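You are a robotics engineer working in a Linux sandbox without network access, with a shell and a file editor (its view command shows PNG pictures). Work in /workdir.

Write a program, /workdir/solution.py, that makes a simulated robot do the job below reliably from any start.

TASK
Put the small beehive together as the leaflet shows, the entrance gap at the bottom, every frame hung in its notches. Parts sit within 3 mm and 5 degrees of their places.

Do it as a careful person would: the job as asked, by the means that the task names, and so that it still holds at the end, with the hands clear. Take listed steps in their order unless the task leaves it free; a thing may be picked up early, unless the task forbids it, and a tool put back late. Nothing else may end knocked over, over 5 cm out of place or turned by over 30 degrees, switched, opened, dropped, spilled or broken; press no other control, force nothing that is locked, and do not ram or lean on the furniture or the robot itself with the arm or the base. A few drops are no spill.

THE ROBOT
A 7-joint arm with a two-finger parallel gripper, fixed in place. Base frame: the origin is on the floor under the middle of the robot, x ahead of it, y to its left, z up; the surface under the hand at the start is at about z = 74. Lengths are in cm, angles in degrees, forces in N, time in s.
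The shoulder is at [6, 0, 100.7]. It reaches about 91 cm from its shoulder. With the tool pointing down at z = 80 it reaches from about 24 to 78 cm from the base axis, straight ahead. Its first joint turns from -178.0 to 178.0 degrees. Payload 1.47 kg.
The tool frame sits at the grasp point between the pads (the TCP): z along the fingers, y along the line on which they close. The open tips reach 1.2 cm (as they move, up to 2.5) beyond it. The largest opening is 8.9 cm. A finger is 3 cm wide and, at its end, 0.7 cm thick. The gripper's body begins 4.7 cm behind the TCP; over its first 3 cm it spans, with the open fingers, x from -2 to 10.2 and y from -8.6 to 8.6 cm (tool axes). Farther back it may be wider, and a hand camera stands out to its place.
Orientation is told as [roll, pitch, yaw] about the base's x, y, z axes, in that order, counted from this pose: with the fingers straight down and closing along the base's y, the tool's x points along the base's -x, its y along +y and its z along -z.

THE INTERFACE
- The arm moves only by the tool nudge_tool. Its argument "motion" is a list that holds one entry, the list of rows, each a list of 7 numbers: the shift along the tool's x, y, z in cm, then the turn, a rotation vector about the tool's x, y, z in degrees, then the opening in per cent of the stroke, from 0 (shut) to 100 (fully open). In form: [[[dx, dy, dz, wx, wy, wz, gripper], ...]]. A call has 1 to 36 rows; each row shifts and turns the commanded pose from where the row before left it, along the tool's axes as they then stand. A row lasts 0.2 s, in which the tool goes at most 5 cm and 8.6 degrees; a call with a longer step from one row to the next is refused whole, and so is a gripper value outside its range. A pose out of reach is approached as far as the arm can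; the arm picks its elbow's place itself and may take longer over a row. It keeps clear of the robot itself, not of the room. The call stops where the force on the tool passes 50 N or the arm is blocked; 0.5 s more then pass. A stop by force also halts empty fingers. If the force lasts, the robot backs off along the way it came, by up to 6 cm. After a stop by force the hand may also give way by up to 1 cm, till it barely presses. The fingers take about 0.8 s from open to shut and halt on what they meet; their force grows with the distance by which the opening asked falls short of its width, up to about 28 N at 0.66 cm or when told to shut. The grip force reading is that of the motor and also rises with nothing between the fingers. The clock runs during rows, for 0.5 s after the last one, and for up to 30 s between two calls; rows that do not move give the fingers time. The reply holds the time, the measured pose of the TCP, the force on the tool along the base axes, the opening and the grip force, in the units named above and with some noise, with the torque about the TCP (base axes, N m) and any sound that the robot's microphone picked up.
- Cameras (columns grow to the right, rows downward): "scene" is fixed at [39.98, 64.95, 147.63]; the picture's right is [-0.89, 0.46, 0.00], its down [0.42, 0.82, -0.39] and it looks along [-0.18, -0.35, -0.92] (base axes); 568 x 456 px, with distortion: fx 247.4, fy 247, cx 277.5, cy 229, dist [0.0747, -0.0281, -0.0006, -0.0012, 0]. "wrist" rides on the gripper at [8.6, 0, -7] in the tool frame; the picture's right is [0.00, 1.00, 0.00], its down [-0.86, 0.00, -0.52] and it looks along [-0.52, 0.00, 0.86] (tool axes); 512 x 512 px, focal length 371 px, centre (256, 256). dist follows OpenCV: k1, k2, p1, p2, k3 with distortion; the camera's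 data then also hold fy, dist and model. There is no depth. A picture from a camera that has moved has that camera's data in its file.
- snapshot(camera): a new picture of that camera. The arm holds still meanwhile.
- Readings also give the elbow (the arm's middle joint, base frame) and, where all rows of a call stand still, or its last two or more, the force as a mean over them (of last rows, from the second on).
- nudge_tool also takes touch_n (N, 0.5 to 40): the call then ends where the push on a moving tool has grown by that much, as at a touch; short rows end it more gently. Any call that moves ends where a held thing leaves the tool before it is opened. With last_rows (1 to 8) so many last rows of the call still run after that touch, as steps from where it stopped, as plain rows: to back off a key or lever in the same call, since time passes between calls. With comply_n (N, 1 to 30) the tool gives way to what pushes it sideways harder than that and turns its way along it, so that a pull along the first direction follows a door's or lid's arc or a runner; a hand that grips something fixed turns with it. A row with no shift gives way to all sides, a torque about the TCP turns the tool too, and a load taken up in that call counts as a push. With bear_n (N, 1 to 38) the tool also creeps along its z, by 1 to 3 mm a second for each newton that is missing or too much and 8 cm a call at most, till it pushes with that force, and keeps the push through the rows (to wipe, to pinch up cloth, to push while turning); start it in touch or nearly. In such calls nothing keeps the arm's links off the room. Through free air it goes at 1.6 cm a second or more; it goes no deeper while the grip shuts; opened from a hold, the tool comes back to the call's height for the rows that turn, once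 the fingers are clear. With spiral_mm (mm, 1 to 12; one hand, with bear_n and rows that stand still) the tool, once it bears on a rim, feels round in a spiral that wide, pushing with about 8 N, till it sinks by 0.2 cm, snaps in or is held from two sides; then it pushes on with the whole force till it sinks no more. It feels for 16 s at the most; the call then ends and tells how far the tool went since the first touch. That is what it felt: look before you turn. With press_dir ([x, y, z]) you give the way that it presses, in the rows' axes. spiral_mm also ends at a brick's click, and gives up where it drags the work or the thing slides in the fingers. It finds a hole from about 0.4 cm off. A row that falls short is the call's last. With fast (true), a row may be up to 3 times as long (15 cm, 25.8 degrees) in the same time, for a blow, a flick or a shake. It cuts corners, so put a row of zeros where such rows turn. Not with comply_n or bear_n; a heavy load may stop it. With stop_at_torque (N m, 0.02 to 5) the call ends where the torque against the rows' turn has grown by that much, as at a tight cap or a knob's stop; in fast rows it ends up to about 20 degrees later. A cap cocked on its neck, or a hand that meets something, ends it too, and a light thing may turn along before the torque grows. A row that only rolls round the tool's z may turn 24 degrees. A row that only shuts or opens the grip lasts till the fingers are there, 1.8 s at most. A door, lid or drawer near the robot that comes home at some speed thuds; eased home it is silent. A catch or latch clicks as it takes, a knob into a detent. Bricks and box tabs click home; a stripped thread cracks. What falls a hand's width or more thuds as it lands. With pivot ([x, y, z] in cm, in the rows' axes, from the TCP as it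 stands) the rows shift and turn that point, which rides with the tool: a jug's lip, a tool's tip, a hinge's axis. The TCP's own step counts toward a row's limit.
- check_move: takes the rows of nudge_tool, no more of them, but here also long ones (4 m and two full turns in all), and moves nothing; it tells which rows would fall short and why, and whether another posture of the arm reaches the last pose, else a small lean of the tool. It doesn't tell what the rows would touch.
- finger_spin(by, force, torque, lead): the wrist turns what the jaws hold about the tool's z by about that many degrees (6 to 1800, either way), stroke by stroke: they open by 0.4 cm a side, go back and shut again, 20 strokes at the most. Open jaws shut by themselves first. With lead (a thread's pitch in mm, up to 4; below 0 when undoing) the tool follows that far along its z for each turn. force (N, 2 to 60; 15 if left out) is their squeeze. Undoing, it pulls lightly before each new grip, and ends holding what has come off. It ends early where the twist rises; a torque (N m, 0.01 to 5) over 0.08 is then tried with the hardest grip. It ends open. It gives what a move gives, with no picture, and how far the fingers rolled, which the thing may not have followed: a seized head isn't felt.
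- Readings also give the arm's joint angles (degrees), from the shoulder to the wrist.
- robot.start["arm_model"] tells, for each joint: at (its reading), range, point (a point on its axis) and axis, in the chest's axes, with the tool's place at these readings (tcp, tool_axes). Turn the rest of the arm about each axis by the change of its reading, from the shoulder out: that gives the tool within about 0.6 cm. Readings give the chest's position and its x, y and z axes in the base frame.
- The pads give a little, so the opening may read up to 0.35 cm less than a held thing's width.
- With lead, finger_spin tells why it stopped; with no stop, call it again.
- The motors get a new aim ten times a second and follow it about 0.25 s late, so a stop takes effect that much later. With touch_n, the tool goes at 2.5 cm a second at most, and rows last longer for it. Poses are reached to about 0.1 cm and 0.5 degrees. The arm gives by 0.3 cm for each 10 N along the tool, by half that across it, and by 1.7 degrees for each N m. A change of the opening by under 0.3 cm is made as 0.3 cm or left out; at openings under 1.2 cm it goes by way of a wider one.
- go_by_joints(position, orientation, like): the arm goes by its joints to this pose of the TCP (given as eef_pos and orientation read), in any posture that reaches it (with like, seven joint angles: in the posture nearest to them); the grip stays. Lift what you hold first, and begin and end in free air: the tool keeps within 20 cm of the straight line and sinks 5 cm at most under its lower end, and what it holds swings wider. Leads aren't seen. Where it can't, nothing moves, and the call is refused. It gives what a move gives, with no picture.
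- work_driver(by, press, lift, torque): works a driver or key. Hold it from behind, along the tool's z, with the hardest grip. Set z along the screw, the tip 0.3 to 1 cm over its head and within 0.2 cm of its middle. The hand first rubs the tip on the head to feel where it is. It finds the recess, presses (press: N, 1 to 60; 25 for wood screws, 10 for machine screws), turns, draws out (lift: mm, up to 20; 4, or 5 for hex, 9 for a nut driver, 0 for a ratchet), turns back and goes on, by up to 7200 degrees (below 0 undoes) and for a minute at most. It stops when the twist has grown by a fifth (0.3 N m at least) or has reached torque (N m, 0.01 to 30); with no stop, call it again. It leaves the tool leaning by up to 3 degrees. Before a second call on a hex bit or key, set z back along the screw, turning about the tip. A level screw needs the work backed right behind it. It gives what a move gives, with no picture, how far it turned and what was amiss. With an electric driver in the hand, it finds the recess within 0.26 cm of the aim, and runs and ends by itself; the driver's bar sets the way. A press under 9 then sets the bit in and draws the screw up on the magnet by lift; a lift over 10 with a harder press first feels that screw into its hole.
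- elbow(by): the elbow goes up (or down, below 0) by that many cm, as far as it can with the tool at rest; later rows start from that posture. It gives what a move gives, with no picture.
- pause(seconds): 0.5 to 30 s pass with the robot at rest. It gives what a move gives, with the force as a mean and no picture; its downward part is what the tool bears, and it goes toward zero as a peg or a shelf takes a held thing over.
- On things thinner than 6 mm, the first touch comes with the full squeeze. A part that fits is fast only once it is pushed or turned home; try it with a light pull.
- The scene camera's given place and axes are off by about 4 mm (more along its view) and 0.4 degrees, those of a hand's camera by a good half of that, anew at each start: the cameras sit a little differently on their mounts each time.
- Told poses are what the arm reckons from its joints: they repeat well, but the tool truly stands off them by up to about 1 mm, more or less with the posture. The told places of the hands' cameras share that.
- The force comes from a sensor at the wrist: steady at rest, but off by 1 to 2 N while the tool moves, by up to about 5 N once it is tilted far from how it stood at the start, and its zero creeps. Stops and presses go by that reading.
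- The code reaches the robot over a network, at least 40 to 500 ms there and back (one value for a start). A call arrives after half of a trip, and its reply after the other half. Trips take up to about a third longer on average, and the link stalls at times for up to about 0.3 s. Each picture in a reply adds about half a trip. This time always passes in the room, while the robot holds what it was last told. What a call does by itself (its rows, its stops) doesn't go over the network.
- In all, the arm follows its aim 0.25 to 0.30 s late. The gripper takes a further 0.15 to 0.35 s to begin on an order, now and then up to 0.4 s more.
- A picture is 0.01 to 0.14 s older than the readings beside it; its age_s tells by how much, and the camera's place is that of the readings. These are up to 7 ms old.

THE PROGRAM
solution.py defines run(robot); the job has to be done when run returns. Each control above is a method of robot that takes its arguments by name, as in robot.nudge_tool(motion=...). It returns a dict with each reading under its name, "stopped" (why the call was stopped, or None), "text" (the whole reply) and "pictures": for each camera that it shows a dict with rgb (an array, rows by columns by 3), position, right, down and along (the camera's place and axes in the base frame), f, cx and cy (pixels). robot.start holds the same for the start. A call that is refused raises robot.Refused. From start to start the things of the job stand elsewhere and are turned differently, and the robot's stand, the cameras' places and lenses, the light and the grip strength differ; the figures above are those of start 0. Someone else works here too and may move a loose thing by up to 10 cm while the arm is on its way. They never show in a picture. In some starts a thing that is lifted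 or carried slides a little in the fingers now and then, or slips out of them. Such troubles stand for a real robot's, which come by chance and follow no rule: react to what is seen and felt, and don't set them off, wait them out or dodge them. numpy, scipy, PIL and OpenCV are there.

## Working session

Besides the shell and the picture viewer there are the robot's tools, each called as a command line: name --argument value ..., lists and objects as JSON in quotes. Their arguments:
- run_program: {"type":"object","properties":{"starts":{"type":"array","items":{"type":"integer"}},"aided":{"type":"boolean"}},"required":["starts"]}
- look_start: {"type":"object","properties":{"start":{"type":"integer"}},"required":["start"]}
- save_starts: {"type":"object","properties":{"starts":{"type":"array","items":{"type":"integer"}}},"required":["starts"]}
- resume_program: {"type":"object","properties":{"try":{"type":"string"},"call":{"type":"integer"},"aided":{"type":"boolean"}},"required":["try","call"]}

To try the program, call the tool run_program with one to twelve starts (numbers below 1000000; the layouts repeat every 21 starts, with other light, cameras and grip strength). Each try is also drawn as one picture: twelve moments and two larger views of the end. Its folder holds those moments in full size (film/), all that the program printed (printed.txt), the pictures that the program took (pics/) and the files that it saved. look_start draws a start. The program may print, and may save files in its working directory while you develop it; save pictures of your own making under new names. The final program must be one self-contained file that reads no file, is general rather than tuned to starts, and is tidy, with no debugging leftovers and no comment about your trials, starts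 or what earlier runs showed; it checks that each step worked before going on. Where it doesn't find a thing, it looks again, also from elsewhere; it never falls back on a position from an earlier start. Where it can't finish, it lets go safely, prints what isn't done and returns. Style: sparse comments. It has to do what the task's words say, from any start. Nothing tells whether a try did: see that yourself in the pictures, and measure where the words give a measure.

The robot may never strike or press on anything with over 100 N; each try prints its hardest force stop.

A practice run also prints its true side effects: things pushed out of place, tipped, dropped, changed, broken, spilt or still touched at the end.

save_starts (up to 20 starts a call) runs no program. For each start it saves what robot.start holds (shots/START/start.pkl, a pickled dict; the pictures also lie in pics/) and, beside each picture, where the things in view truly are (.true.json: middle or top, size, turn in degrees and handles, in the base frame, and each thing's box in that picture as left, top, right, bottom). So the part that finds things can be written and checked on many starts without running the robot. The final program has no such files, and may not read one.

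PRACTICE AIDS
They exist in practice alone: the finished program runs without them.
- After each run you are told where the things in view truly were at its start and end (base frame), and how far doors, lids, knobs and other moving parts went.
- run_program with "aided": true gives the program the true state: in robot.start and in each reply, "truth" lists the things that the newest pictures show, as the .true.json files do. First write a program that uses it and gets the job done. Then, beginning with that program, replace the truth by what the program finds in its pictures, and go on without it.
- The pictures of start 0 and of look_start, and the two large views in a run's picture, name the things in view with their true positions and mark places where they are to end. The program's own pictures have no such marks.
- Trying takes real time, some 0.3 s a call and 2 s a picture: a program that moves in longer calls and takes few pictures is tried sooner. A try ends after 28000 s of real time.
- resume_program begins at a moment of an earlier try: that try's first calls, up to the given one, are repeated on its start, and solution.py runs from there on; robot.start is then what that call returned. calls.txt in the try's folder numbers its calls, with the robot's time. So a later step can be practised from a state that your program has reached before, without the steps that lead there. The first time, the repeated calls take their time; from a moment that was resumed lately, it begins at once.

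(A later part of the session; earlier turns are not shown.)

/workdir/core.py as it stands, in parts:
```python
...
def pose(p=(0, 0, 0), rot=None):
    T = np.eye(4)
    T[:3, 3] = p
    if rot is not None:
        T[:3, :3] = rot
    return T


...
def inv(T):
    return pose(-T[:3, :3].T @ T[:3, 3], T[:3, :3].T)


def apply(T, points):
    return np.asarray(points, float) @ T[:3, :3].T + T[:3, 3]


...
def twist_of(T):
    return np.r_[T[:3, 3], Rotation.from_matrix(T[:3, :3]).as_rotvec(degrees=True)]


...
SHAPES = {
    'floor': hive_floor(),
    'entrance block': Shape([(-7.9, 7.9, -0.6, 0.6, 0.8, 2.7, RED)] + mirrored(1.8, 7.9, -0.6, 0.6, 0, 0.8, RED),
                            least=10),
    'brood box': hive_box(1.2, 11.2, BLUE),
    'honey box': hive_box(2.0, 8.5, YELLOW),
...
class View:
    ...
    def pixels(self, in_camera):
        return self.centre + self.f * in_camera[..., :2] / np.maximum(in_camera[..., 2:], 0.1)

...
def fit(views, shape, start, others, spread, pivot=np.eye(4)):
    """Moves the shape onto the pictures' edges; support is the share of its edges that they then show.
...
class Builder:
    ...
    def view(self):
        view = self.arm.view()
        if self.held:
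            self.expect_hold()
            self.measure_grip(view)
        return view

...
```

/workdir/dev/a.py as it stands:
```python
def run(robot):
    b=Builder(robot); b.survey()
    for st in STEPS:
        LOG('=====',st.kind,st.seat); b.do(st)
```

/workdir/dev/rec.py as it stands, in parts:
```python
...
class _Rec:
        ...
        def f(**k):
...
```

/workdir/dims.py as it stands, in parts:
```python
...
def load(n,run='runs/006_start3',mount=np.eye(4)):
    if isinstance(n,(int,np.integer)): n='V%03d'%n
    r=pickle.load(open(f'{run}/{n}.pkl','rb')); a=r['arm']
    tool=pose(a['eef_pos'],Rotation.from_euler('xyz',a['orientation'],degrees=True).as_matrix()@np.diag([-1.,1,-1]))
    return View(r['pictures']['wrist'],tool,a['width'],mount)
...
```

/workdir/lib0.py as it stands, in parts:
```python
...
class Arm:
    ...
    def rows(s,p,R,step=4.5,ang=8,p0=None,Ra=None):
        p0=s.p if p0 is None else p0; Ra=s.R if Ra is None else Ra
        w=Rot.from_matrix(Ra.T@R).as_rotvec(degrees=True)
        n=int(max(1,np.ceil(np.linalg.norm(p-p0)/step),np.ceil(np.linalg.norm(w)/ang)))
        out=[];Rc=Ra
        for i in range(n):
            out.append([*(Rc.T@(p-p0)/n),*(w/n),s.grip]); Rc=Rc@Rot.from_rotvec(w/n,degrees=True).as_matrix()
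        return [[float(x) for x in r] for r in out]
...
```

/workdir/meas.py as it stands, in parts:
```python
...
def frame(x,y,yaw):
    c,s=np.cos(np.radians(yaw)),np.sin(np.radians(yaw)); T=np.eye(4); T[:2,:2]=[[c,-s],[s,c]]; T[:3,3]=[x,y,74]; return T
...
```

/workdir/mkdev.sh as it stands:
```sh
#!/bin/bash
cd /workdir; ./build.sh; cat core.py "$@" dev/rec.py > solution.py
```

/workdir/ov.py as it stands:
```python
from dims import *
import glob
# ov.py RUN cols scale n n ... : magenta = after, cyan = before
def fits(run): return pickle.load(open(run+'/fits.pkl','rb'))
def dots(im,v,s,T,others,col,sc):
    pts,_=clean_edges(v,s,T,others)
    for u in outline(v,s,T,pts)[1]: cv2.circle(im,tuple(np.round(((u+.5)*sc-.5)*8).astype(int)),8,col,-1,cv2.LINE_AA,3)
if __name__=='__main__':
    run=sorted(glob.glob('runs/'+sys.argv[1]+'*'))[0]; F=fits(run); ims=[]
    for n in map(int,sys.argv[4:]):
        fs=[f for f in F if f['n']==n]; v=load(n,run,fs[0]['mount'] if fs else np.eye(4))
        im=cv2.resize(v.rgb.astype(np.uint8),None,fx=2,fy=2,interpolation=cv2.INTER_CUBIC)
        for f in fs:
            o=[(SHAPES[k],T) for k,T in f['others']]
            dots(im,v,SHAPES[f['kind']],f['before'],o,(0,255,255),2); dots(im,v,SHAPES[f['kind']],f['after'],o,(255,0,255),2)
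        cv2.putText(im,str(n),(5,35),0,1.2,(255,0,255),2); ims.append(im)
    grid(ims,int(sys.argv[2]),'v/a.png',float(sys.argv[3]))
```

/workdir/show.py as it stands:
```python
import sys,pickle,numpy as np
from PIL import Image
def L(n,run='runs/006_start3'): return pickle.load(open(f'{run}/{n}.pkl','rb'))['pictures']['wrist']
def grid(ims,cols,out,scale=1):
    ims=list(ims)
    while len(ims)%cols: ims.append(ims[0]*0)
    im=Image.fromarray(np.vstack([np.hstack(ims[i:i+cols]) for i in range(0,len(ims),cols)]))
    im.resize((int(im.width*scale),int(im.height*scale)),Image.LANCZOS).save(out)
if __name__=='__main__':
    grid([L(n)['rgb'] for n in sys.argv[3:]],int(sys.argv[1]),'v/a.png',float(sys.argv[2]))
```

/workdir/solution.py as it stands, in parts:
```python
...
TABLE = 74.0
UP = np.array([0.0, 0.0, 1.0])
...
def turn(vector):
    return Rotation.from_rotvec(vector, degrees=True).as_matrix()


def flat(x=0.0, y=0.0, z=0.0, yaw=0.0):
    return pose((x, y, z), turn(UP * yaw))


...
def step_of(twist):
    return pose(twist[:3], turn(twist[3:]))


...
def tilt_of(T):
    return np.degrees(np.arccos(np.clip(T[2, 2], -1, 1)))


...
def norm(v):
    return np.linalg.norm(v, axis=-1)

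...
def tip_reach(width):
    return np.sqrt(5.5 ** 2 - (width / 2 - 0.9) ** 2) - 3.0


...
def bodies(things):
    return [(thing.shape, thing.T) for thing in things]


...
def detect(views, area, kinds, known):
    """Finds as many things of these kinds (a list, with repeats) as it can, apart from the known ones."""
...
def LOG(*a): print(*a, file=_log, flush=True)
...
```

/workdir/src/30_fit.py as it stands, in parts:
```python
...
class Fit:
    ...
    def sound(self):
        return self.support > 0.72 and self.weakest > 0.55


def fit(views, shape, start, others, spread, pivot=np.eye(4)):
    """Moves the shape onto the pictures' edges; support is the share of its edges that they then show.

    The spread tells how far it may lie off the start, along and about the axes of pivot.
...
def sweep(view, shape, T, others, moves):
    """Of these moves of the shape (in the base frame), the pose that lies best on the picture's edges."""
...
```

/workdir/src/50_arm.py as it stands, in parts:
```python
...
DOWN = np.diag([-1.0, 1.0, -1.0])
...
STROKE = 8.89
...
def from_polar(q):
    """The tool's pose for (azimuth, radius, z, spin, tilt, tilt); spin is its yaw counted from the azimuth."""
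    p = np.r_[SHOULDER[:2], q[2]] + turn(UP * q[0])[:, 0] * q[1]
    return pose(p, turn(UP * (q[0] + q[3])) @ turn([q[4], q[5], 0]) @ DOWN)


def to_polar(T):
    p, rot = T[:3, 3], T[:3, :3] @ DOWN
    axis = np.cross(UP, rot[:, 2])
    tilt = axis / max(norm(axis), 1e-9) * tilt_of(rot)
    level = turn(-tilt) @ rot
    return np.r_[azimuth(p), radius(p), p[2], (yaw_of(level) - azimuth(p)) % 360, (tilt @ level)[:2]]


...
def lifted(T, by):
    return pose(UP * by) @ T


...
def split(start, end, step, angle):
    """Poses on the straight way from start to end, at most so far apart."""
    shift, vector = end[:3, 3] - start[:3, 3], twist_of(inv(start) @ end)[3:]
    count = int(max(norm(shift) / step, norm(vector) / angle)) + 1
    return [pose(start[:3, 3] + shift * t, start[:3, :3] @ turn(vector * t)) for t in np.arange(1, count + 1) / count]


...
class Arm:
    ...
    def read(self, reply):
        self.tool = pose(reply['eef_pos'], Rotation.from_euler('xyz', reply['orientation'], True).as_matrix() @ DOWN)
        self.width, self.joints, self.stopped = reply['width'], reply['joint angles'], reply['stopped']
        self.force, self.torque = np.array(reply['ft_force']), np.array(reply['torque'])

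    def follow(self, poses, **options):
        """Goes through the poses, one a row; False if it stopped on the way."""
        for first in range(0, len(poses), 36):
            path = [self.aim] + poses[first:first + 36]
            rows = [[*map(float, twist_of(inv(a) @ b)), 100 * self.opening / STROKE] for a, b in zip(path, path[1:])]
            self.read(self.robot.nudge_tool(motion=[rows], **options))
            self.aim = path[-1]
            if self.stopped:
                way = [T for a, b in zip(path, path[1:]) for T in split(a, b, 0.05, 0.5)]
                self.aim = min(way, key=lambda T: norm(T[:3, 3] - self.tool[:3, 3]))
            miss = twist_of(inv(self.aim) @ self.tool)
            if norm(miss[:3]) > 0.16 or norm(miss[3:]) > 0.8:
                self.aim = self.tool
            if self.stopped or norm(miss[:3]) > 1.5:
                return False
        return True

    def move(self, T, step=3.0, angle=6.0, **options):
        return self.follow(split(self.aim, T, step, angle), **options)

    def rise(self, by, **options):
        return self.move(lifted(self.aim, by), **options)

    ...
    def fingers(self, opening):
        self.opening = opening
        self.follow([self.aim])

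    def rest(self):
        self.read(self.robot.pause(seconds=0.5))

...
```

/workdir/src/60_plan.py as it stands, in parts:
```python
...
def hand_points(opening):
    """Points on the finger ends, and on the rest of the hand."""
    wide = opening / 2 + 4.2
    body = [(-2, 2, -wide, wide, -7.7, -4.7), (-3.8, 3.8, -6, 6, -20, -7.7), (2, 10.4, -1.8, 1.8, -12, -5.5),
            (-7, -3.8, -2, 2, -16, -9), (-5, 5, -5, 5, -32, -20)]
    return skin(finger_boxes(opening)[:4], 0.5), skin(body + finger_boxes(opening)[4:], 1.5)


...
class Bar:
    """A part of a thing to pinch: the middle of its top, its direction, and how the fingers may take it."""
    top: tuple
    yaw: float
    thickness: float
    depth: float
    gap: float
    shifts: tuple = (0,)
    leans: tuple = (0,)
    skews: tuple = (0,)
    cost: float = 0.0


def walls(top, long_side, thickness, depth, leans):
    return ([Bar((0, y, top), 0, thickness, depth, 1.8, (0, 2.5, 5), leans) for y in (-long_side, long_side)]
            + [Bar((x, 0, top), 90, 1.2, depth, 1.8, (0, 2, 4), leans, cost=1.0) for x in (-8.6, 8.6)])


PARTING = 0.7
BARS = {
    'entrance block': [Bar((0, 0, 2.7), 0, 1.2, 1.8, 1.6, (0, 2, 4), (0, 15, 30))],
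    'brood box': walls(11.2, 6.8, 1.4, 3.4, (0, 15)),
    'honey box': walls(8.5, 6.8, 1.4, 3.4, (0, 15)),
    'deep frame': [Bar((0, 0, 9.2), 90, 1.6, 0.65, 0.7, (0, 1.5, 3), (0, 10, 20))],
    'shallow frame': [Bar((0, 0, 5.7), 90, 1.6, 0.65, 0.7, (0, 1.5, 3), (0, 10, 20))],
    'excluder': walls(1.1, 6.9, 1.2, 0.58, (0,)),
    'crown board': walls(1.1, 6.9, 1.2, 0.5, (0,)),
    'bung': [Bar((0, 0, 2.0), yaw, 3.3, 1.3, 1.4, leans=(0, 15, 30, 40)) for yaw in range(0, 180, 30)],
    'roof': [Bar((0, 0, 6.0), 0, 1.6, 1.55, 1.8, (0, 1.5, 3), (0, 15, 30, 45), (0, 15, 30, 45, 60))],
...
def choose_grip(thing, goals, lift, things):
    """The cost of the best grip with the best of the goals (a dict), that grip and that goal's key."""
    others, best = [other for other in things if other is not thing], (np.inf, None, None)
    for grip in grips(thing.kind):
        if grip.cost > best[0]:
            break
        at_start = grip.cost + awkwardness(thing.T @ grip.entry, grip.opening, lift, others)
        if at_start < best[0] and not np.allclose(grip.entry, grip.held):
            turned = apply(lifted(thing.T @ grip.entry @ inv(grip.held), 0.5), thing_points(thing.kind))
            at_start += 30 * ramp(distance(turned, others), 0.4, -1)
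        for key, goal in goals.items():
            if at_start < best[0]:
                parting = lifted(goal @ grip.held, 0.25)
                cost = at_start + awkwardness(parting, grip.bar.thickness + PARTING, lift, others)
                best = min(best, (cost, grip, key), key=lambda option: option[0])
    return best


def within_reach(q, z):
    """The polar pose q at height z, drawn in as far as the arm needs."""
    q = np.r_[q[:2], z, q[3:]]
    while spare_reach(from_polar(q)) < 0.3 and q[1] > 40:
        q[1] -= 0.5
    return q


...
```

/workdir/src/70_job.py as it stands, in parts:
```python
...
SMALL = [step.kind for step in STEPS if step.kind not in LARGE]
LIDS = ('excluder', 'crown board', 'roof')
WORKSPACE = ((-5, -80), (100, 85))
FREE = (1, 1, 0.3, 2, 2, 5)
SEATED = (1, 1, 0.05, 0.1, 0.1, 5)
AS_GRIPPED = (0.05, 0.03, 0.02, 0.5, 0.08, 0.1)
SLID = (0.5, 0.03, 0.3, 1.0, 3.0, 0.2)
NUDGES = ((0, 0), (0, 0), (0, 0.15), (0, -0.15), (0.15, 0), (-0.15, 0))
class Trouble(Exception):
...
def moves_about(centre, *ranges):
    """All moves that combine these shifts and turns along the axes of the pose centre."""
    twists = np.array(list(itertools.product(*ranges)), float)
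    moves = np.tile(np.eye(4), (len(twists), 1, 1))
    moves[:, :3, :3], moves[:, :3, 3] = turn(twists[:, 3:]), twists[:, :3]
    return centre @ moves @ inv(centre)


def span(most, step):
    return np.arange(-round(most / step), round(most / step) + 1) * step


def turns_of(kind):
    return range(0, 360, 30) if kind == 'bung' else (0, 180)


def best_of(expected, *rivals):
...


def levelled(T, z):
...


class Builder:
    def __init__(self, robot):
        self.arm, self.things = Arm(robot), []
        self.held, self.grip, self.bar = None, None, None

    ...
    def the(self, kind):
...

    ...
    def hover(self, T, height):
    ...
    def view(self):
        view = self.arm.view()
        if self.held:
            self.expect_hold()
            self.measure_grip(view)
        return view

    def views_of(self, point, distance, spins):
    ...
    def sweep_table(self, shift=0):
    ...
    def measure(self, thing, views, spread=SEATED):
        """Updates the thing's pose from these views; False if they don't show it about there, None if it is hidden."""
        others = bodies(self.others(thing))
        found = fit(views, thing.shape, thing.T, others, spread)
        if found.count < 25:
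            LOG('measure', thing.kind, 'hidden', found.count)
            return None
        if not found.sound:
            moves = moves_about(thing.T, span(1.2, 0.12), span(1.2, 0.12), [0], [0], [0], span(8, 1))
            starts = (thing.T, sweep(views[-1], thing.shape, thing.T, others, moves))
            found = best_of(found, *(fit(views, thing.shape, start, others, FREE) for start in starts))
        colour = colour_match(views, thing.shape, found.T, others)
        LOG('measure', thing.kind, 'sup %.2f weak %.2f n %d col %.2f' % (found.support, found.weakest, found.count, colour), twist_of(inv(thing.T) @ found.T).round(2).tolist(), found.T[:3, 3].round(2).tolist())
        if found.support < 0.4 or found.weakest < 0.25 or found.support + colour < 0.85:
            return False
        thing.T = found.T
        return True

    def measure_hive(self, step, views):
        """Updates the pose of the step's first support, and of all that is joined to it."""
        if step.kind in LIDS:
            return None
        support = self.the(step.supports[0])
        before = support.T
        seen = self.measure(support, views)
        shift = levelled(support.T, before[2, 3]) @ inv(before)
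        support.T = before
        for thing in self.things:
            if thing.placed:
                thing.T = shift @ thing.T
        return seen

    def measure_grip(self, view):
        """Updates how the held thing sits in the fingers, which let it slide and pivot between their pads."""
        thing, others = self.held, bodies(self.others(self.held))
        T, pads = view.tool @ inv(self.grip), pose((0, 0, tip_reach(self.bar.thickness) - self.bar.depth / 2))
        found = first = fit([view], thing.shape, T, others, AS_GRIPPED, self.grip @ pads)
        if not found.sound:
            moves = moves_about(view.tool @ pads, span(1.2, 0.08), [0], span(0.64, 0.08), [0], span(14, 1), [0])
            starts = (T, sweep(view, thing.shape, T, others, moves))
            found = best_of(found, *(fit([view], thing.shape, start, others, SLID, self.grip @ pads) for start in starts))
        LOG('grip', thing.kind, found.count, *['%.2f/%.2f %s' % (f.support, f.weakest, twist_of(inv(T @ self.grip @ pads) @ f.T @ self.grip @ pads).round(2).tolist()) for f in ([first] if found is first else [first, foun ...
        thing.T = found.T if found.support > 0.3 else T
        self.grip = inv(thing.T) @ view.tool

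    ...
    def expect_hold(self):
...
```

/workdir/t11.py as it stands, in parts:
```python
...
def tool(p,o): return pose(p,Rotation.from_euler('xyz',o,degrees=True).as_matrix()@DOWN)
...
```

View /workdir/v/a.png

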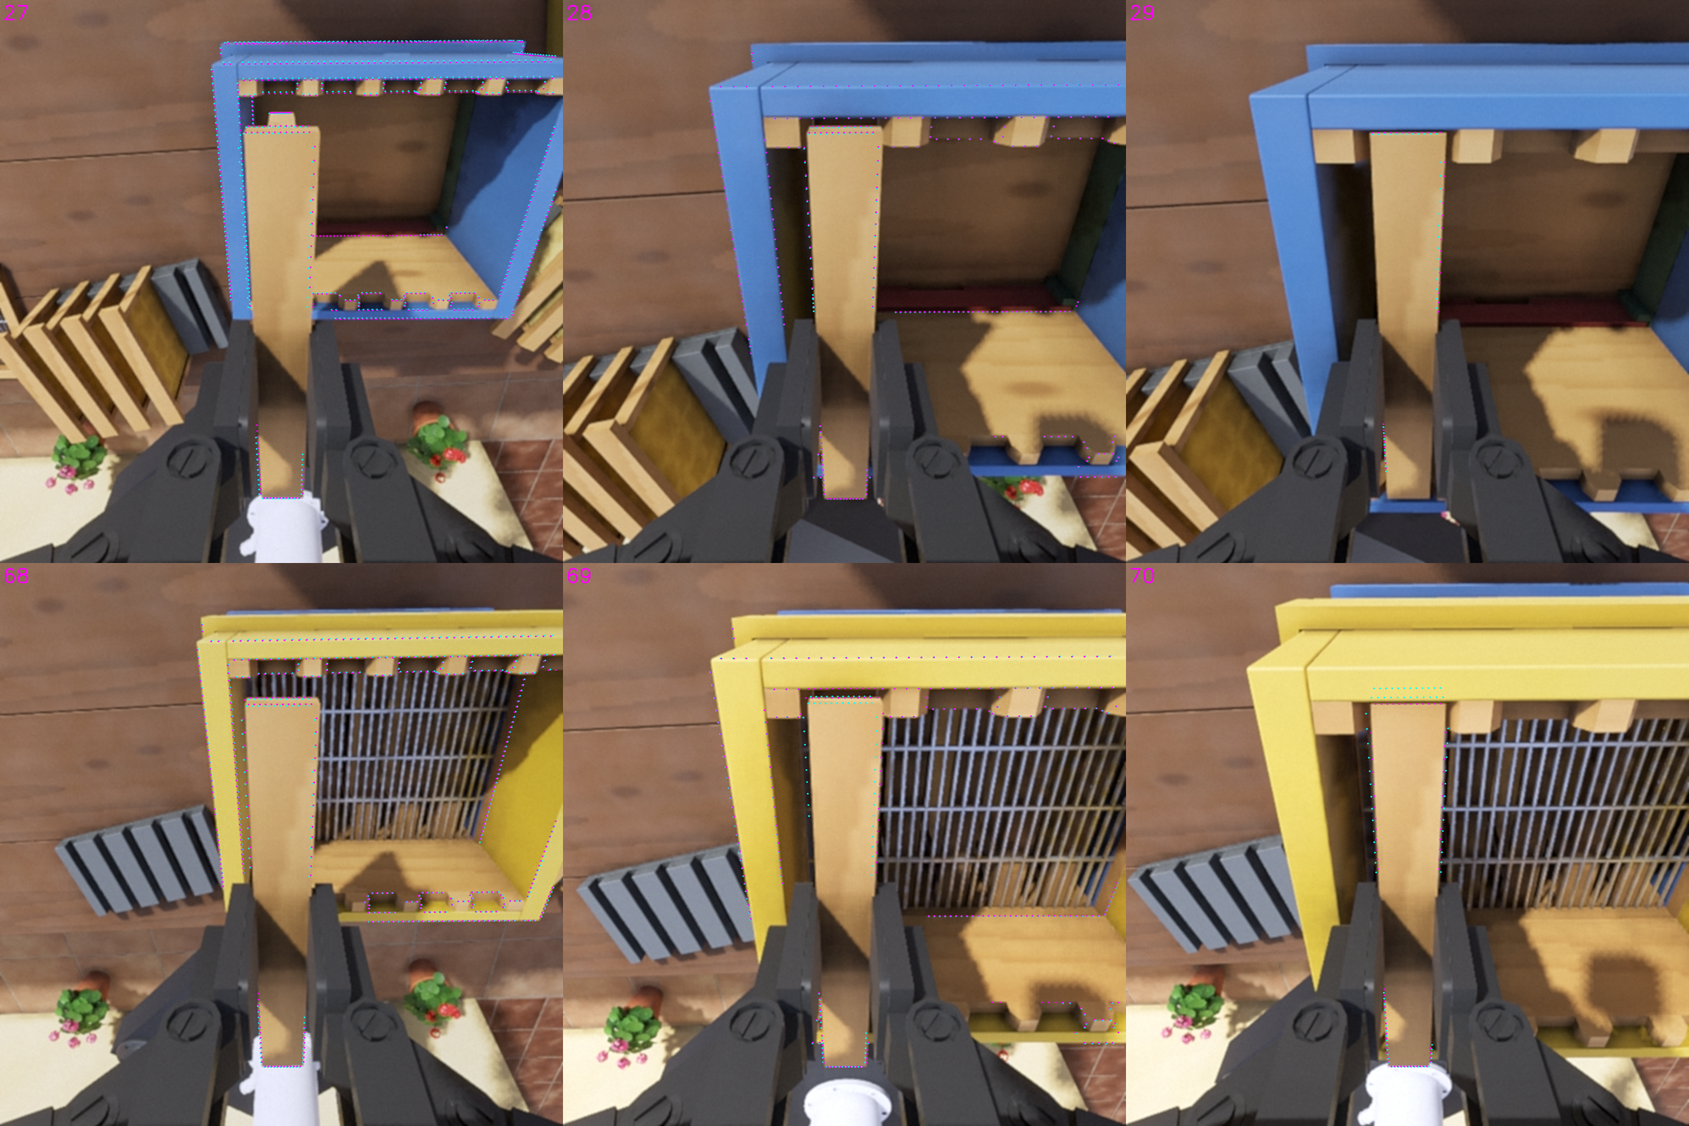

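```bash
cd /workdir; cat > t14.py <<'E'
from dims import *
import ov,sys
run='runs/'+sys.argv[1]; F=ov.fits(run); ns=list(map(int,sys.argv[2:])); f0=[f for f in F if f['n']==ns[0] and f['what']=='measure_grip'][0]
v0=load(ns[0],run,f0['mount']); rel=inv(v0.camera)@f0['before']; s=SHAPES[f0['kind']]; top=s.high[2]
cs=v0.pixels(apply(rel,[(x,y,top) for y in (-6.75,6.75) for x in (-.8,.8)])); rows=[[],[]]
for n in ns:
    v=load(n,run,f0['mount'])
    for k in (0,1):
        c=cs[2*k:2*k+2].mean(0).round().astype(int); o=c-[45,18]
        im=cv2.resize(v.rgb[o[1]:o[1]+36,o[0]:o[0]+90].astype(np.uint8),None,fx=4,fy=4,interpolation=cv2.INTER_CUBIC)
        for u in cs[2*k:2*k+2]: cv2.drawMarker(im,tuple(((u-o+.5)*4-.5).round().astype(int)),(255,0,255),0,9,1)
        cv2.putText(im,str(n),(3,14),0,.5,(255,0,255),1); rows[k].append(im)
grid([np.vstack([a,b]) for a,b in zip(*rows)],4,'v/a.png')
E
python t14.py 018_start6 27 28 29 30 38 39 43 44 68 69 70 71
```

```text
(no output)
```

View /workdir/v/a.png

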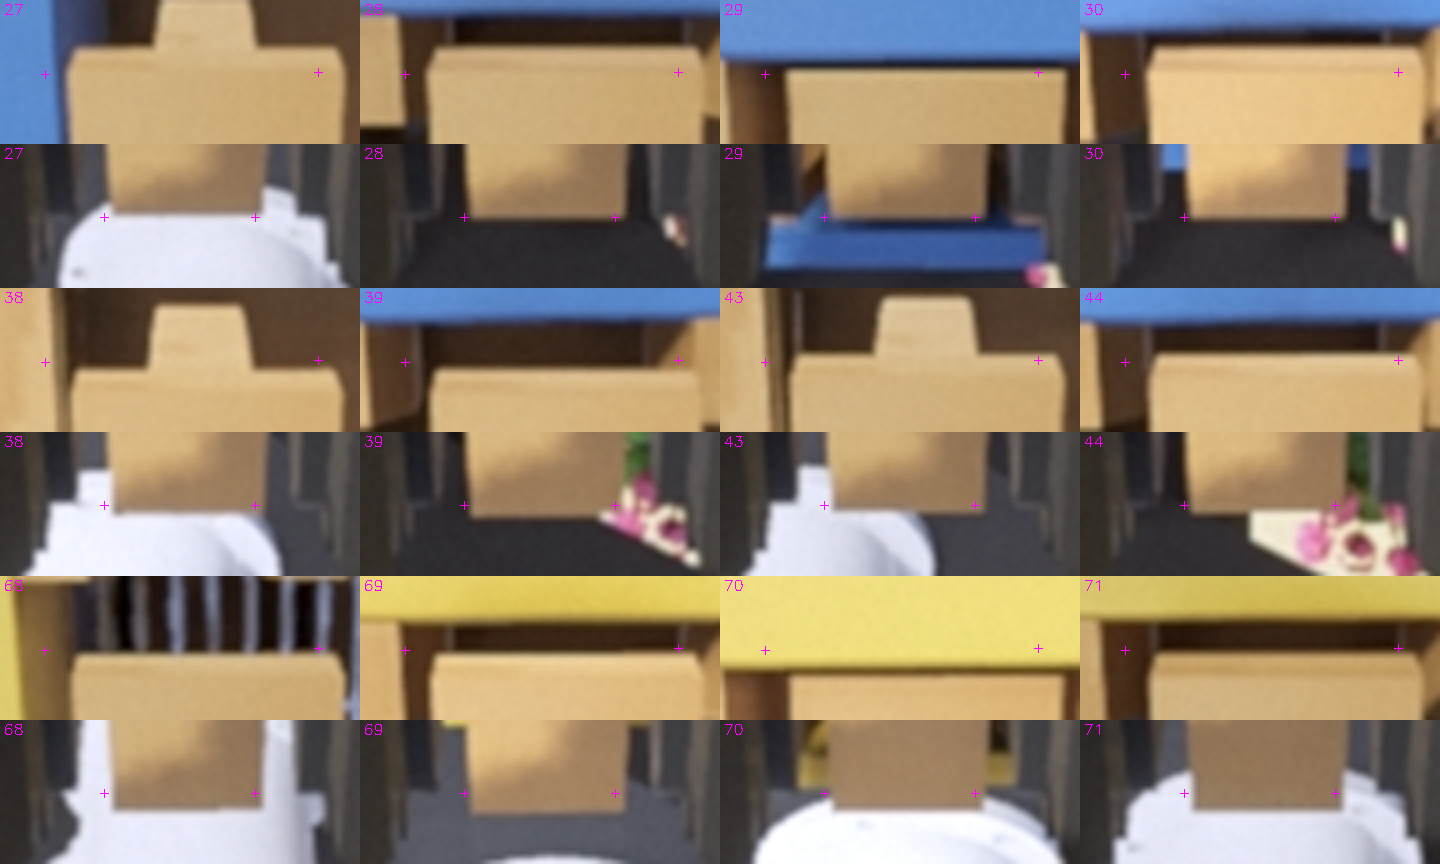

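```bash
cd /workdir; cat > t15.py <<'E'
from dims import *
import ov,sys,glob
from scipy.optimize import minimize
for run in sys.argv[1:]:
    run='runs/'+run
    try: F=ov.fits(run)
    except Exception: continue
    m=F[-1]['mount']; print(run,'mount',twist_of(m).round(3))
    # lateral offset of the held frames / block, free fit
    for f in F:
        if f['what']=='measure_grip' and ('frame' in f['kind'] or 'block' in f['kind']):
            v=load(f['n'],run,m); s=SHAPES[f['kind']]; o=[(SHAPES[k],T) for k,T in f['others']]
            rel=inv(v.tool)@f['before']
            if abs((rel@[0,0,s.high[2],1])[1])>0.03: continue
            piv=inv(f['before'])@v.tool@pose((0,0,1.9))
            best=max((fit([v],s,v.tool@pose((0,y,0))@rel,o,(0.1,0.2,0.05,0.3,0.3,0.5),piv) for y in (-.1,0,.1)),key=lambda q:q.merit)
            print('   ',f['n'],f['kind'],'%.2f %.2f'%(best.support,best.weakest),twist_of(inv(f['before']@piv)@best.T@piv).round(2))
E
python t15.py 018_start0 018_start1 018_start2 018_start5 018_start6
```

```text
runs/018_start0 mount [-0.117 -0.117 -0.73   0.216  0.221 -0.173]
    17 entrance block 0.98 0.93 [-0.03 -0.04 -0.01 -0.01 -0.02 -0.01]
    27 deep frame 0.88 0.84 [ 0.01 -0.01  0.01 -0.01  0.   -0.17]
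    28 deep frame 0.88 0.76 [-0.04 -0.03 -0.   -0.    0.11 -0.1 ]
    32 deep frame 0.86 0.80 [-0.02 -0.03  0.02  0.    0.02 -0.09]
    37 deep frame 0.80 0.81 [-0.03 -0.07  0.01 -0.01  0.03 -0.14]
    42 deep frame 0.76 0.70 [-0.04 -0.07  0.01 -0.01  0.03 -0.16]
runs/018_start1 mount [-0.11  -0.386  0.026 -0.242 -0.089  0.019]
    17 entrance block 0.90 0.88 [-0.09 -0.03  0.   -0.   -0.06 -0.02]
    18 entrance block 0.93 0.89 [-0.02 -0.04  0.02 -0.    0.    0.02]
    27 deep frame 0.81 0.79 [-0.08  0.04  0.04  0.    0.13 -0.09]
    29 deep frame 1.00 1.00 [ 0.    0.03 -0.   -0.   -0.    0.01]
    32 deep frame 0.69 0.69 [-0.08  0.01  0.07  0.01  0.14 -0.09]
    33 deep frame 0.88 0.65 [ 0.04  0.01 -0.02 -0.    0.1   0.09]
    34 deep frame 1.00 1.00 [ 0.01  0.01 -0.02 -0.01  0.06  0.06]
    37 deep frame 0.67 0.57 [-0.03  0.01  0.04  0.01  0.13 -0.08]
    38 deep frame 0.86 0.78 [ 0.02  0.   -0.03 -0.01  0.05  0.11]
    39 deep frame 1.00 1.00 [ 0.01 -0.   -0.02 -0.    0.06 -0.05]
    42 deep frame 0.67 0.62 [ 0.04 -0.02  0.01 -0.02  0.02 -0.04]
    43 deep frame 0.90 0.78 [ 0.01  0.02 -0.03 -0.01  0.05  0.04]
    44 deep frame 1.00 1.00 [ 0.01  0.   -0.02 -0.01  0.05  0.02]
    47 deep frame 0.72 0.71 [-0.04 -0.    0.05 -0.01  0.09 -0.07]
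    48 deep frame 0.88 0.75 [ 0.01  0.02 -0.02  0.01  0.02  0.1 ]
    49 deep frame 1.00 1.00 [ 0.01  0.   -0.    0.01  0.01  0.15]
runs/018_start2 mount [-0.065 -0.087  0.087  0.076 -0.241  0.391]
    17 entrance block 0.93 0.91 [0.05 0.06 0.02 0.   0.08 0.06]
    27 deep frame 0.97 0.94 [ 0.09  0.04 -0.02  0.    0.04  0.07]
    29 deep frame 1.00 1.00 [-0.    0.   -0.01 -0.   -0.01 -0.01]
    32 deep frame 0.93 0.93 [ 0.02  0.02 -0.    0.01  0.08  0.08]
    33 deep frame 0.99 0.99 [ 0.01 -0.03 -0.01  0.01  0.09  0.08]
    34 deep frame 1.00 1.00 [-0.    0.02 -0.02  0.01  0.07  0.05]
runs/018_start5 mount [ 0.057  0.068  0.054 -0.022 -0.059  0.058]
    17 entrance block 0.96 0.94 [-0.07  0.   -0.   -0.    0.05  0.29]
    18 entrance block 0.95 0.94 [-0.01 -0.   -0.01 -0.    0.06  0.07]
    19 entrance block 0.99 0.99 [ 0.01 -0.02  0.01 -0.   -0.07 -0.07]
runs/018_start6 mount [ 0.161  0.011 -0.144 -0.128 -0.482  0.109]
    17 entrance block 0.95 0.93 [-0.04  0.07  0.03  0.    0.06  0.38]
    27 deep frame 0.89 0.80 [0.02 0.11 0.   0.01 0.09 0.36]
    38 deep frame 0.87 0.78 [-0.03  0.11  0.05 -0.01  0.15  0.36]
    43 deep frame 0.87 0.75 [ 0.05  0.12 -0.03 -0.02  0.09  0.37]
    48 deep frame 0.88 0.80 [ 0.04  0.1  -0.    0.    0.08  0.42]
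    53 deep frame 0.87 0.80 [ 0.03  0.08 -0.03  0.02  0.1   0.45]
    54 deep frame 0.76 0.57 [ 0.    0.06 -0.03 -0.01 -0.15  0.21]
    68 shallow frame 0.94 0.87 [ 0.04  0.05 -0.    0.01  0.1   0.38]
```

```bash
cd /workdir; cp -r src src_018; python - <<'E'
import re
def sub(path,a,b,cnt=1):
    s=open(path).read(); assert a in s,(path,a); open(path,'w').write(s.replace(a,b,cnt))
A='src/50_arm.py'
sub(A,"""        for first in range(0, len(poses), 36):
            path = [self.aim] + poses[first:first + 36]
""","""        poses = split(self.aim, poses[0], 4.9, 8.4) + poses[1:]
        while poses:
            path, poses = [self.aim] + poses[:36], poses[36:]
""")
sub(A,"""            if self.stopped or norm(miss[:3]) > 1.5:
                return False
""","""            if self.stopped or norm(miss[:3]) > 1.5:
                return False
            poses = poses and split(self.aim, poses[0], 4.9, 8.4) + poses[1:]
""")
P='src/60_plan.py'
sub(P,'''    """A part of a thing to pinch: the middle of its top, its direction, and how the fingers may take it."""''',
'''    """A part of a thing to pinch: the middle of its top, its direction, and how the fingers may take it.

    With drop, they may let go that far over the thing's seat.
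    """''')
sub(P,"""    cost: float = 0.0


def walls""","""    cost: float = 0.0
    drop: float = 0.25


def top_bar(top):
    return [Bar((0, 0, top), 90, 1.6, 1.35, 0.45, (0, 1.5, 3), (0, 10, 20), drop=1.0),
            Bar((0, 0, top), 90, 1.6, 0.5, 0.7, (0, 1.5, 3), (0, 10, 20), cost=8.0)]


def walls""")
sub(P,"""    'deep frame': [Bar((0, 0, 9.2), 90, 1.6, 0.65, 0.7, (0, 1.5, 3), (0, 10, 20))],
    'shallow frame': [Bar((0, 0, 5.7), 90, 1.6, 0.65, 0.7, (0, 1.5, 3), (0, 10, 20))],
    'excluder': walls(1.1, 6.9, 1.2, 0.58, (0,)),
    'crown board': walls(1.1, 6.9, 1.2, 0.5, (0,)),
""","""    'deep frame': top_bar(9.2),
    'shallow frame': top_bar(5.7),
    'excluder': walls(1.1, 6.9, 1.2, 0.78, (0,)),
    'crown board': walls(1.1, 6.9, 1.2, 0.68, (0,)),
""")
sub(P,"parting = lifted(goal @ grip.held, 0.25)","parting = lifted(goal @ grip.held, grip.bar.drop)")
sub(P,"1.2, 1.8, 1.6, (0, 2, 4), (0, 15, 30))]","1.2, 2.0, 1.6, (0, 2, 4), (0, 15, 30))]")
E
python - <<'E'
s=open('/workdir/src/70_job.py').read()
head=s[:s.index("    def measure_grip(self, view):")]
head=head.replace("AS_GRIPPED = (0.05, 0.03, 0.02, 0.5, 0.08, 0.1)","JUST_GRIPPED = (0.15, 0.1, 0.03, 0.3, 0.1, 0.5)\nAS_GRIPPED = (0.05, 0.03, 0.02, 0.5, 0.08, 0.1)")
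head=head.replace("self.held, self.grip, self.bar = None, None, None","self.held, self.grip, self.bar, self.taken_at = None, None, None, None")
tail='''    def fit_held(self, view, spread, *ranges):
        """Fits the held thing, from the best of these shifts and turns about the middle of the pads."""
        shape, others, T = self.held.shape, bodies(self.others(self.held)), view.tool @ inv(self.grip)
        pads = pose((0, 0, tip_reach(self.bar.thickness) - self.bar.depth / 2))
        start = sweep(view, shape, T, others, moves_about(view.tool @ pads, *ranges)) if ranges else T
        found = fit([view], shape, start, others, spread, self.grip @ pads)
        LOG('   fit_held', spread, bool(ranges), found.count, '%.2f/%.2f' % (found.support, found.weakest), twist_of(inv(view.tool @ pads) @ found.T @ self.grip @ pads).round(2).tolist())
        return found

    def measure_grip(self, view):
        """Updates how the held thing sits in the fingers, which let it slide and pivot between their pads."""
        found = first = self.fit_held(view, AS_GRIPPED)
        if not found.sound:
            slides = (span(1.2, 0.08), [0], 0.4 + span(0.8, 0.08), [0], span(12, 1), [0])
            found = best_of(found, self.fit_held(view, SLID), self.fit_held(view, SLID, *slides))
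        LOG('grip', self.held.kind, found.count, '%.2f/%.2f' % (found.support, found.weakest), twist_of(inv(view.tool @ pose((0, 0, 1.9))) @ found.T @ self.grip @ pose((0, 0, 1.9))).round(2).tolist(), '' if found is first else 'SLID')
        if found.support > 0.3:
            self.grip = inv(found.T) @ view.tool
        self.held.T = view.tool @ inv(self.grip)

    def confirm_grip(self):
        """Checks a new grip. A slim thing lies midway between the pads, which shows how the camera sits on the hand."""
        view, thing = self.arm.view(), self.held
        found = self.fit_held(view, JUST_GRIPPED, span(0.24, 0.04), span(0.18, 0.02), [0], [0], [0], span(0.5, 0.25))
        LOG('confirm', thing.kind, found.count, '%.2f/%.2f' % (found.support, found.weakest), twist_of(inv(view.tool) @ found.T @ self.grip).round(2).tolist())
        if found.count < 25:
            return
        if not found.plausible:
            raise Trouble(f'the {thing.kind} is not in the fingers as planned')
        offset = np.eye(4)
        if found.sound and thing.kind in SLIM:
            offset = step_of(twist_of(inv(view.tool) @ found.T @ self.grip) * [0, 0.7, 0, 0, 0, 0.7])
            eye = inv(view.tool) @ view.camera
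            self.arm.mount = self.arm.mount @ inv(eye) @ inv(offset) @ eye
        self.grip = inv(found.T) @ view.tool @ offset

    def relocate(self, thing):
        """Looks for a thing that isn't where it was: first round there, then all over the table."""
        centre = np.r_[thing.T[:2, 3], TABLE + 3]
        self.arm.opening = STROKE
        views = self.views_of(centre, 28, (120, 180, 240))
        others = self.others(thing)
        found = detect(views, (centre[:2] - 16, centre[:2] + 16), [thing.kind], others)
        found = found or detect(self.sweep_table(), WORKSPACE, [thing.kind], others)
        if not found:
            raise Trouble(f'the {thing.kind} was not found')
        LOG('relocated', thing.kind, found[0].T[:3, 3].round(2))
        thing.T = found[0].T

    # handling

    def holds(self):
        return self.held is not None and self.arm.width > self.bar.thickness - 0.5

    def settle(self, T, point):
        """Steers the measured tool onto T, going by this point of the tool's frame."""
        arm, tried = self.arm, []
        arm.follow(split(arm.aim, T, 2, 4) + [T])
        for number in range(4):
            twist = twist_of(inv(arm.tool) @ T)[3:]
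            miss = apply(T, point) - apply(arm.tool, point)
            tried.append((max(norm(miss[:2]) / 0.075, norm(twist) / 0.5), number, arm.aim))
            if tried[-1][0] < 1 or number == 3:
                break
            spun = pose(point) @ pose(rot=turn(twist * (np.abs(twist) > 0.28) * 0.7)) @ pose(-point)
            arm.follow([pose(0.6 * miss) @ arm.aim @ spun] * 2)
        if min(tried)[0] < tried[-1][0] - 0.2:
            arm.follow([min(tried)[2]] * 2)
        LOG('   settle', [float(round(t[0], 1)) for t in tried], (apply(T, point) - apply(arm.tool, point)).round(2).tolist(), twist_of(inv(arm.tool) @ T)[3:].round(1).tolist())

    def approach(self, thing, goals, lift):
        """Hovers over the thing for a grip that suits one of the goals (a dict); returns it and that goal's key."""
        for _ in range(4):
            cost, grip, choice = choose_grip(thing, goals, lift, self.things)
            if grip is None:
                raise Trouble(f'there is no room to take the {thing.kind}')
            LOG('plan', thing.kind, round(cost, 1), grip.bar.depth, twist_of(grip.entry @ pose(rot=DOWN)).round(1).tolist())
            planned, self.arm.opening = thing.T, grip.opening
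            self.hover(thing.T @ grip.entry, 11)
            if not self.measure(thing, [self.view()], FREE if tilt_of(thing.T) > 0.7 else SEATED):
                self.relocate(thing)
            elif norm(thing.T[:3, 3] - planned[:3, 3]) < 0.8:
                return grip, choice
        raise Trouble(f'the {thing.kind} could not be made out')

    def grasp(self, thing, grip):
        arm, T = self.arm, thing.T @ grip.entry
        self.bar, above = grip.bar, lifted(T, grip.bar.depth + 0.6)
        if not arm.move(lifted(above, 1), touch_n=8):
            raise Trouble(f'something is in the way to the {thing.kind}')
        self.settle(above, np.zeros(3))
        arm.rise(T[2, 3] - arm.tool[2, 3], step=0.2, touch_n=4)
        LOG('   down', round(arm.tool[2, 3] - T[2, 3], 2), arm.stopped)
        if arm.tool[2, 3] > T[2, 3] + 0.25:
            raise Trouble(f'the fingers did not get round the {thing.kind}')
        arm.fingers(0)
        if not -0.5 < arm.width - grip.bar.thickness < 0.3:
            arm.fingers(grip.opening)
            raise Trouble(f'the fingers missed the {thing.kind}')
        self.held, self.taken_at = thing, arm.aim
        self.grip = grip.held @ step_of(twist_of(inv(T) @ arm.tool) * [1, 0, 1, 0, 1, 0])
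        self.confirm_grip()

    def lift(self, by):
        if not self.arm.rise(by, step=1.0) or not self.holds():
            raise Trouble(f'the {self.held.kind} did not come up ({self.arm.stopped})')

    def release(self):
        arm = self.arm
        if self.held.kind in TRAYS:
            arm.rise(0.15)
        self.held.T, self.held = arm.tool @ inv(self.grip), None
        arm.fingers(self.bar.thickness + PARTING)
        arm.rise(self.bar.depth + 0.6, step=0.6)

    def bring(self, step, yaw):
        """Carries the held thing to just over its fit; returns a view of the hive from on the way."""
        arm = self.arm
        self.hover(self.goal(step, yaw) @ self.grip, step.lift + 2.5)
        view = self.view()
        if self.measure_hive(step, [view]) is False:
            raise Trouble(f'the {step.supports[0]} is not where it was')
        arm.move(lifted(self.goal(step, yaw), step.lift) @ self.grip, step=1.5, angle=4)
        if not arm.move(lifted(self.goal(step, yaw), step.fit + 0.7) @ self.grip, step=0.5, touch_n=5):
            raise Trouble(f'the {self.held.kind} caught on its way down')
        return view

    def seat(self, step, yaw, views):
        arm, thing = self.arm, self.held
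        mating = UP * (thing.shape.high[2] - 0.7 if thing.kind in FRAMES else 0)
        for nudge in NUDGES:
            self.measure_hive(step, views + [self.view()])
            goal, views = self.goal(step, yaw), []
            self.settle(lifted(goal @ flat(*nudge), step.fit + 0.5) @ self.grip, apply(inv(self.grip), mating))
            arm.rise(-step.fit - 1.4, step=0.12, touch_n=9)
            self.view()
            miss = twist_of(inv(goal) @ thing.T)
            LOG('touch', miss.round(2).tolist(), arm.force.tolist(), arm.torque.tolist())
            if miss[2] < self.bar.drop + (-0.05 if thing.kind == 'bung' else 0.05) and norm(miss[3:5]) < 2.5:
                return self.release()
            arm.rise(step.fit + 0.7 - miss[2], step=0.4)
        raise Trouble(f'the {thing.kind} does not go down')

    def tap(self, z):
        """Presses down with shut fingers and tells how far over z they met something."""
        arm = self.arm
        arm.fingers(0)
        tips = hand_points(0)[0]
        arm.rise(z - 0.7 - apply(arm.aim, tips)[:, 2].min(), step=0.15, touch_n=6)
        height = apply(arm.tool, tips)[:, 2].min() - z
        arm.rise(2, step=1.0)
        LOG('tap', round(height, 2), '' if abs(height) < 0.22 else 'BAD')
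        return height

    def check(self, step, thing, yaw):
        if thing.kind in FRAMES:
            thing.T = self.goal(step, yaw)
            height = self.tap(thing.T[2, 3] + thing.shape.high[2])
            if abs(height) > 0.22:
                thing.T = lifted(thing.T, height)
                self.measure(thing, self.views_of(thing.T[:3, 3] + UP * thing.shape.high[2], 10, (100, 180, 260)), ASKEW)
                raise Trouble(f'the {thing.kind} does not hang in its notches')
            return
        self.back_off(9)
        views = [self.view()]
        if step.kind in SMALL:
            self.measure_hive(step, views)
        thing.T = self.goal(step, yaw)
        seen = self.measure(thing, views)
        miss = twist_of(inv(self.goal(step, yaw)) @ thing.T)
        good = seen and norm(miss[:3]) < 0.25 and norm(miss[3:5]) < 2 and (abs(miss[5]) < 1.5 or thing.kind == 'bung')
        LOG('check', thing.kind, miss.round(2).tolist(), 'ok' if good else 'BAD')
        if not good:
            raise Trouble(f'the {thing.kind} is not at its place')
        thing.T = levelled(thing.T, TABLE + step.seat[2])

    def back_off(self, height):
        self.arm.opening = max(self.arm.opening, 4.0)
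        self.arm.move(from_polar(within_reach(to_polar(self.arm.aim), self.arm.aim[2, 3] + height)))

    def put_back(self):
        arm = self.arm
        if norm(arm.aim[:3, 3] - self.taken_at[:3, 3]) > 0.5:
            arm.rise(3, step=1.0)
            self.hover(self.taken_at, self.held.shape.high[2] + 3)
            arm.move(lifted(self.taken_at, 2), step=0.5, touch_n=5)
            if not arm.stopped:
                arm.move(lifted(self.taken_at, -0.3), step=0.15, touch_n=5)
        self.release()

    def recover(self):
        """Gets the hand empty and clear again."""
        arm = self.arm
        arm.rest()
        if self.holds():
            self.put_back()
        elif self.held:
            LOG('DROPPED', self.held.kind, arm.tool[:3, 3].round(1))
            self.held.T, self.held = levelled(arm.tool @ inv(self.grip), TABLE), None
        arm.rise(4, step=1.0)

    def do(self, step):
        goals = lambda: {yaw: self.goal(step, yaw) for yaw in turns_of(step.kind)}
        if step.kind in LIDS:
            self.look_at_hive(step)
        loose = [thing for thing in self.things if thing.kind == step.kind and not thing.placed]
        if not loose:
            raise Trouble(f'no {step.kind} was found')
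        thing = min(loose, key=lambda thing: choose_grip(thing, goals(), step.lift, self.things)[0])
        for _ in range(5):
            try:
                grip, yaw = self.approach(thing, goals(), step.lift)
                self.grasp(thing, grip)
                miss = twist_of(inv(self.goal(step, yaw)) @ thing.T)
                if norm(miss[:2]) < 1.5 and abs(miss[5]) < 10 and miss[2] < step.fit + 0.7:
                    self.lift(step.fit + 0.9 - miss[2])
                    self.seat(step, yaw, [])
                else:
                    self.lift(step.lift)
                    self.seat(step, yaw, [self.bring(step, yaw)])
                self.check(step, thing, yaw)
                thing.placed = True
                return
            except Trouble as trouble:
                LOG('TROUBLE', trouble)
                self.recover()
        raise Trouble(f'the {step.kind} could not be put in its place')

    def look_at_hive(self, step):
        if self.the(step.supports[0]).kind.endswith('box'):
            self.back_off(10)
            self.shift_hive(self.the(step.supports[0]), [self.view()])


'''
head=head.replace('''    def measure_hive(self, step, views):
        """Updates the pose of the step's first support, and of all that is joined to it."""
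        if step.kind in LIDS:
            return None
        support = self.the(step.supports[0])
        before = support.T
''','''    def measure_hive(self, step, views):
        return None if step.kind in LIDS else self.shift_hive(self.the(step.supports[0]), views)

    def shift_hive(self, support, views):
        """Updates the pose of this part of the hive, and of all that is joined to it."""
        before = support.T
''')
head=head.replace("""            self.expect_hold()
""","""            if not self.holds():
                raise Trouble(f'the {self.held.kind} slipped out')
""")
head=head.replace("LIDS = ('excluder', 'crown board', 'roof')\n","FRAMES = ('deep frame', 'shallow frame')\nSLIM = (*FRAMES, 'entrance block')\nTRAYS = ('excluder', 'crown board')\nLIDS = (*TRAYS, 'roof')\n")
head=head.replace("FREE = (1, 1, 0.3, 2, 2, 5)\n","FREE = (1, 1, 0.3, 2, 2, 5)\nASKEW = (1, 1, 1, 5, 5, 5)\n")
head=head.replace("if found.support < 0.4 or found.weakest < 0.25 or found.support + colour < 0.85:","if not found.plausible or found.support + colour < 0.85:")
open('/workdir/src/70_job.py','w').write(head+tail)
p='/workdir/src/30_fit.py'; s=open(p).read()
s=s.replace("""        return self.support > 0.72 and self.weakest > 0.55
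""","""        return self.support > 0.72 and self.weakest > 0.55

    @property
    def plausible(self):
        return self.support > 0.4 and self.weakest > 0.25
"""); open(p,'w').write(s)
E
cat > sm.sh <<'E'
#!/bin/bash
# sm.sh RUN : anomalies only
for d in /workdir/runs/$1*; do echo "## $(basename $d) views $(ls $d/V*.pkl | wc -l) steps $(grep -c '^=====' $d/log.txt) touches $(grep -c '^touch' $d/log.txt) $(grep cpu $d/log.txt)"
awk '/^=====/{st=$2" "$3" "$4} / view V/{v=$1" "$3} 
/^ +(raise|File|self\.|fit_held|return|try|~|\^)/{next}
/^ +#/&&/left the|thud|heard/{sub(/F \[.*j \[[^]]*\]/,""); print st" "$0; next}
/SLID|BAD|Trouble|TROUBLE|REFUSED|Error|DROPPED|relocat/{print st" ["v"] "$0; next}
/^(grip|confirm)/{for(i=1;i<=NF;i++)if($i~/\//){split($i,a,"/"); if(a[1]<0.65||a[2]<0.5)print st" ["v"] "$0}}
/^measure/&&/sup/{for(i=1;i<NF;i++){if($i=="sup")s=$(i+1); if($i=="weak")w=$(i+1)}; if(s<0.7||w<0.5)print st" ["v"] "$0}' $d/log.txt | cut -c1-${2:-200}; done
E
./mkdev.sh dev/a.py; python -c "import ast;ast.parse(open('solution.py').read())"; python -m pyflakes solution.py 2>/dev/null | head
```

```text
(no output)
```

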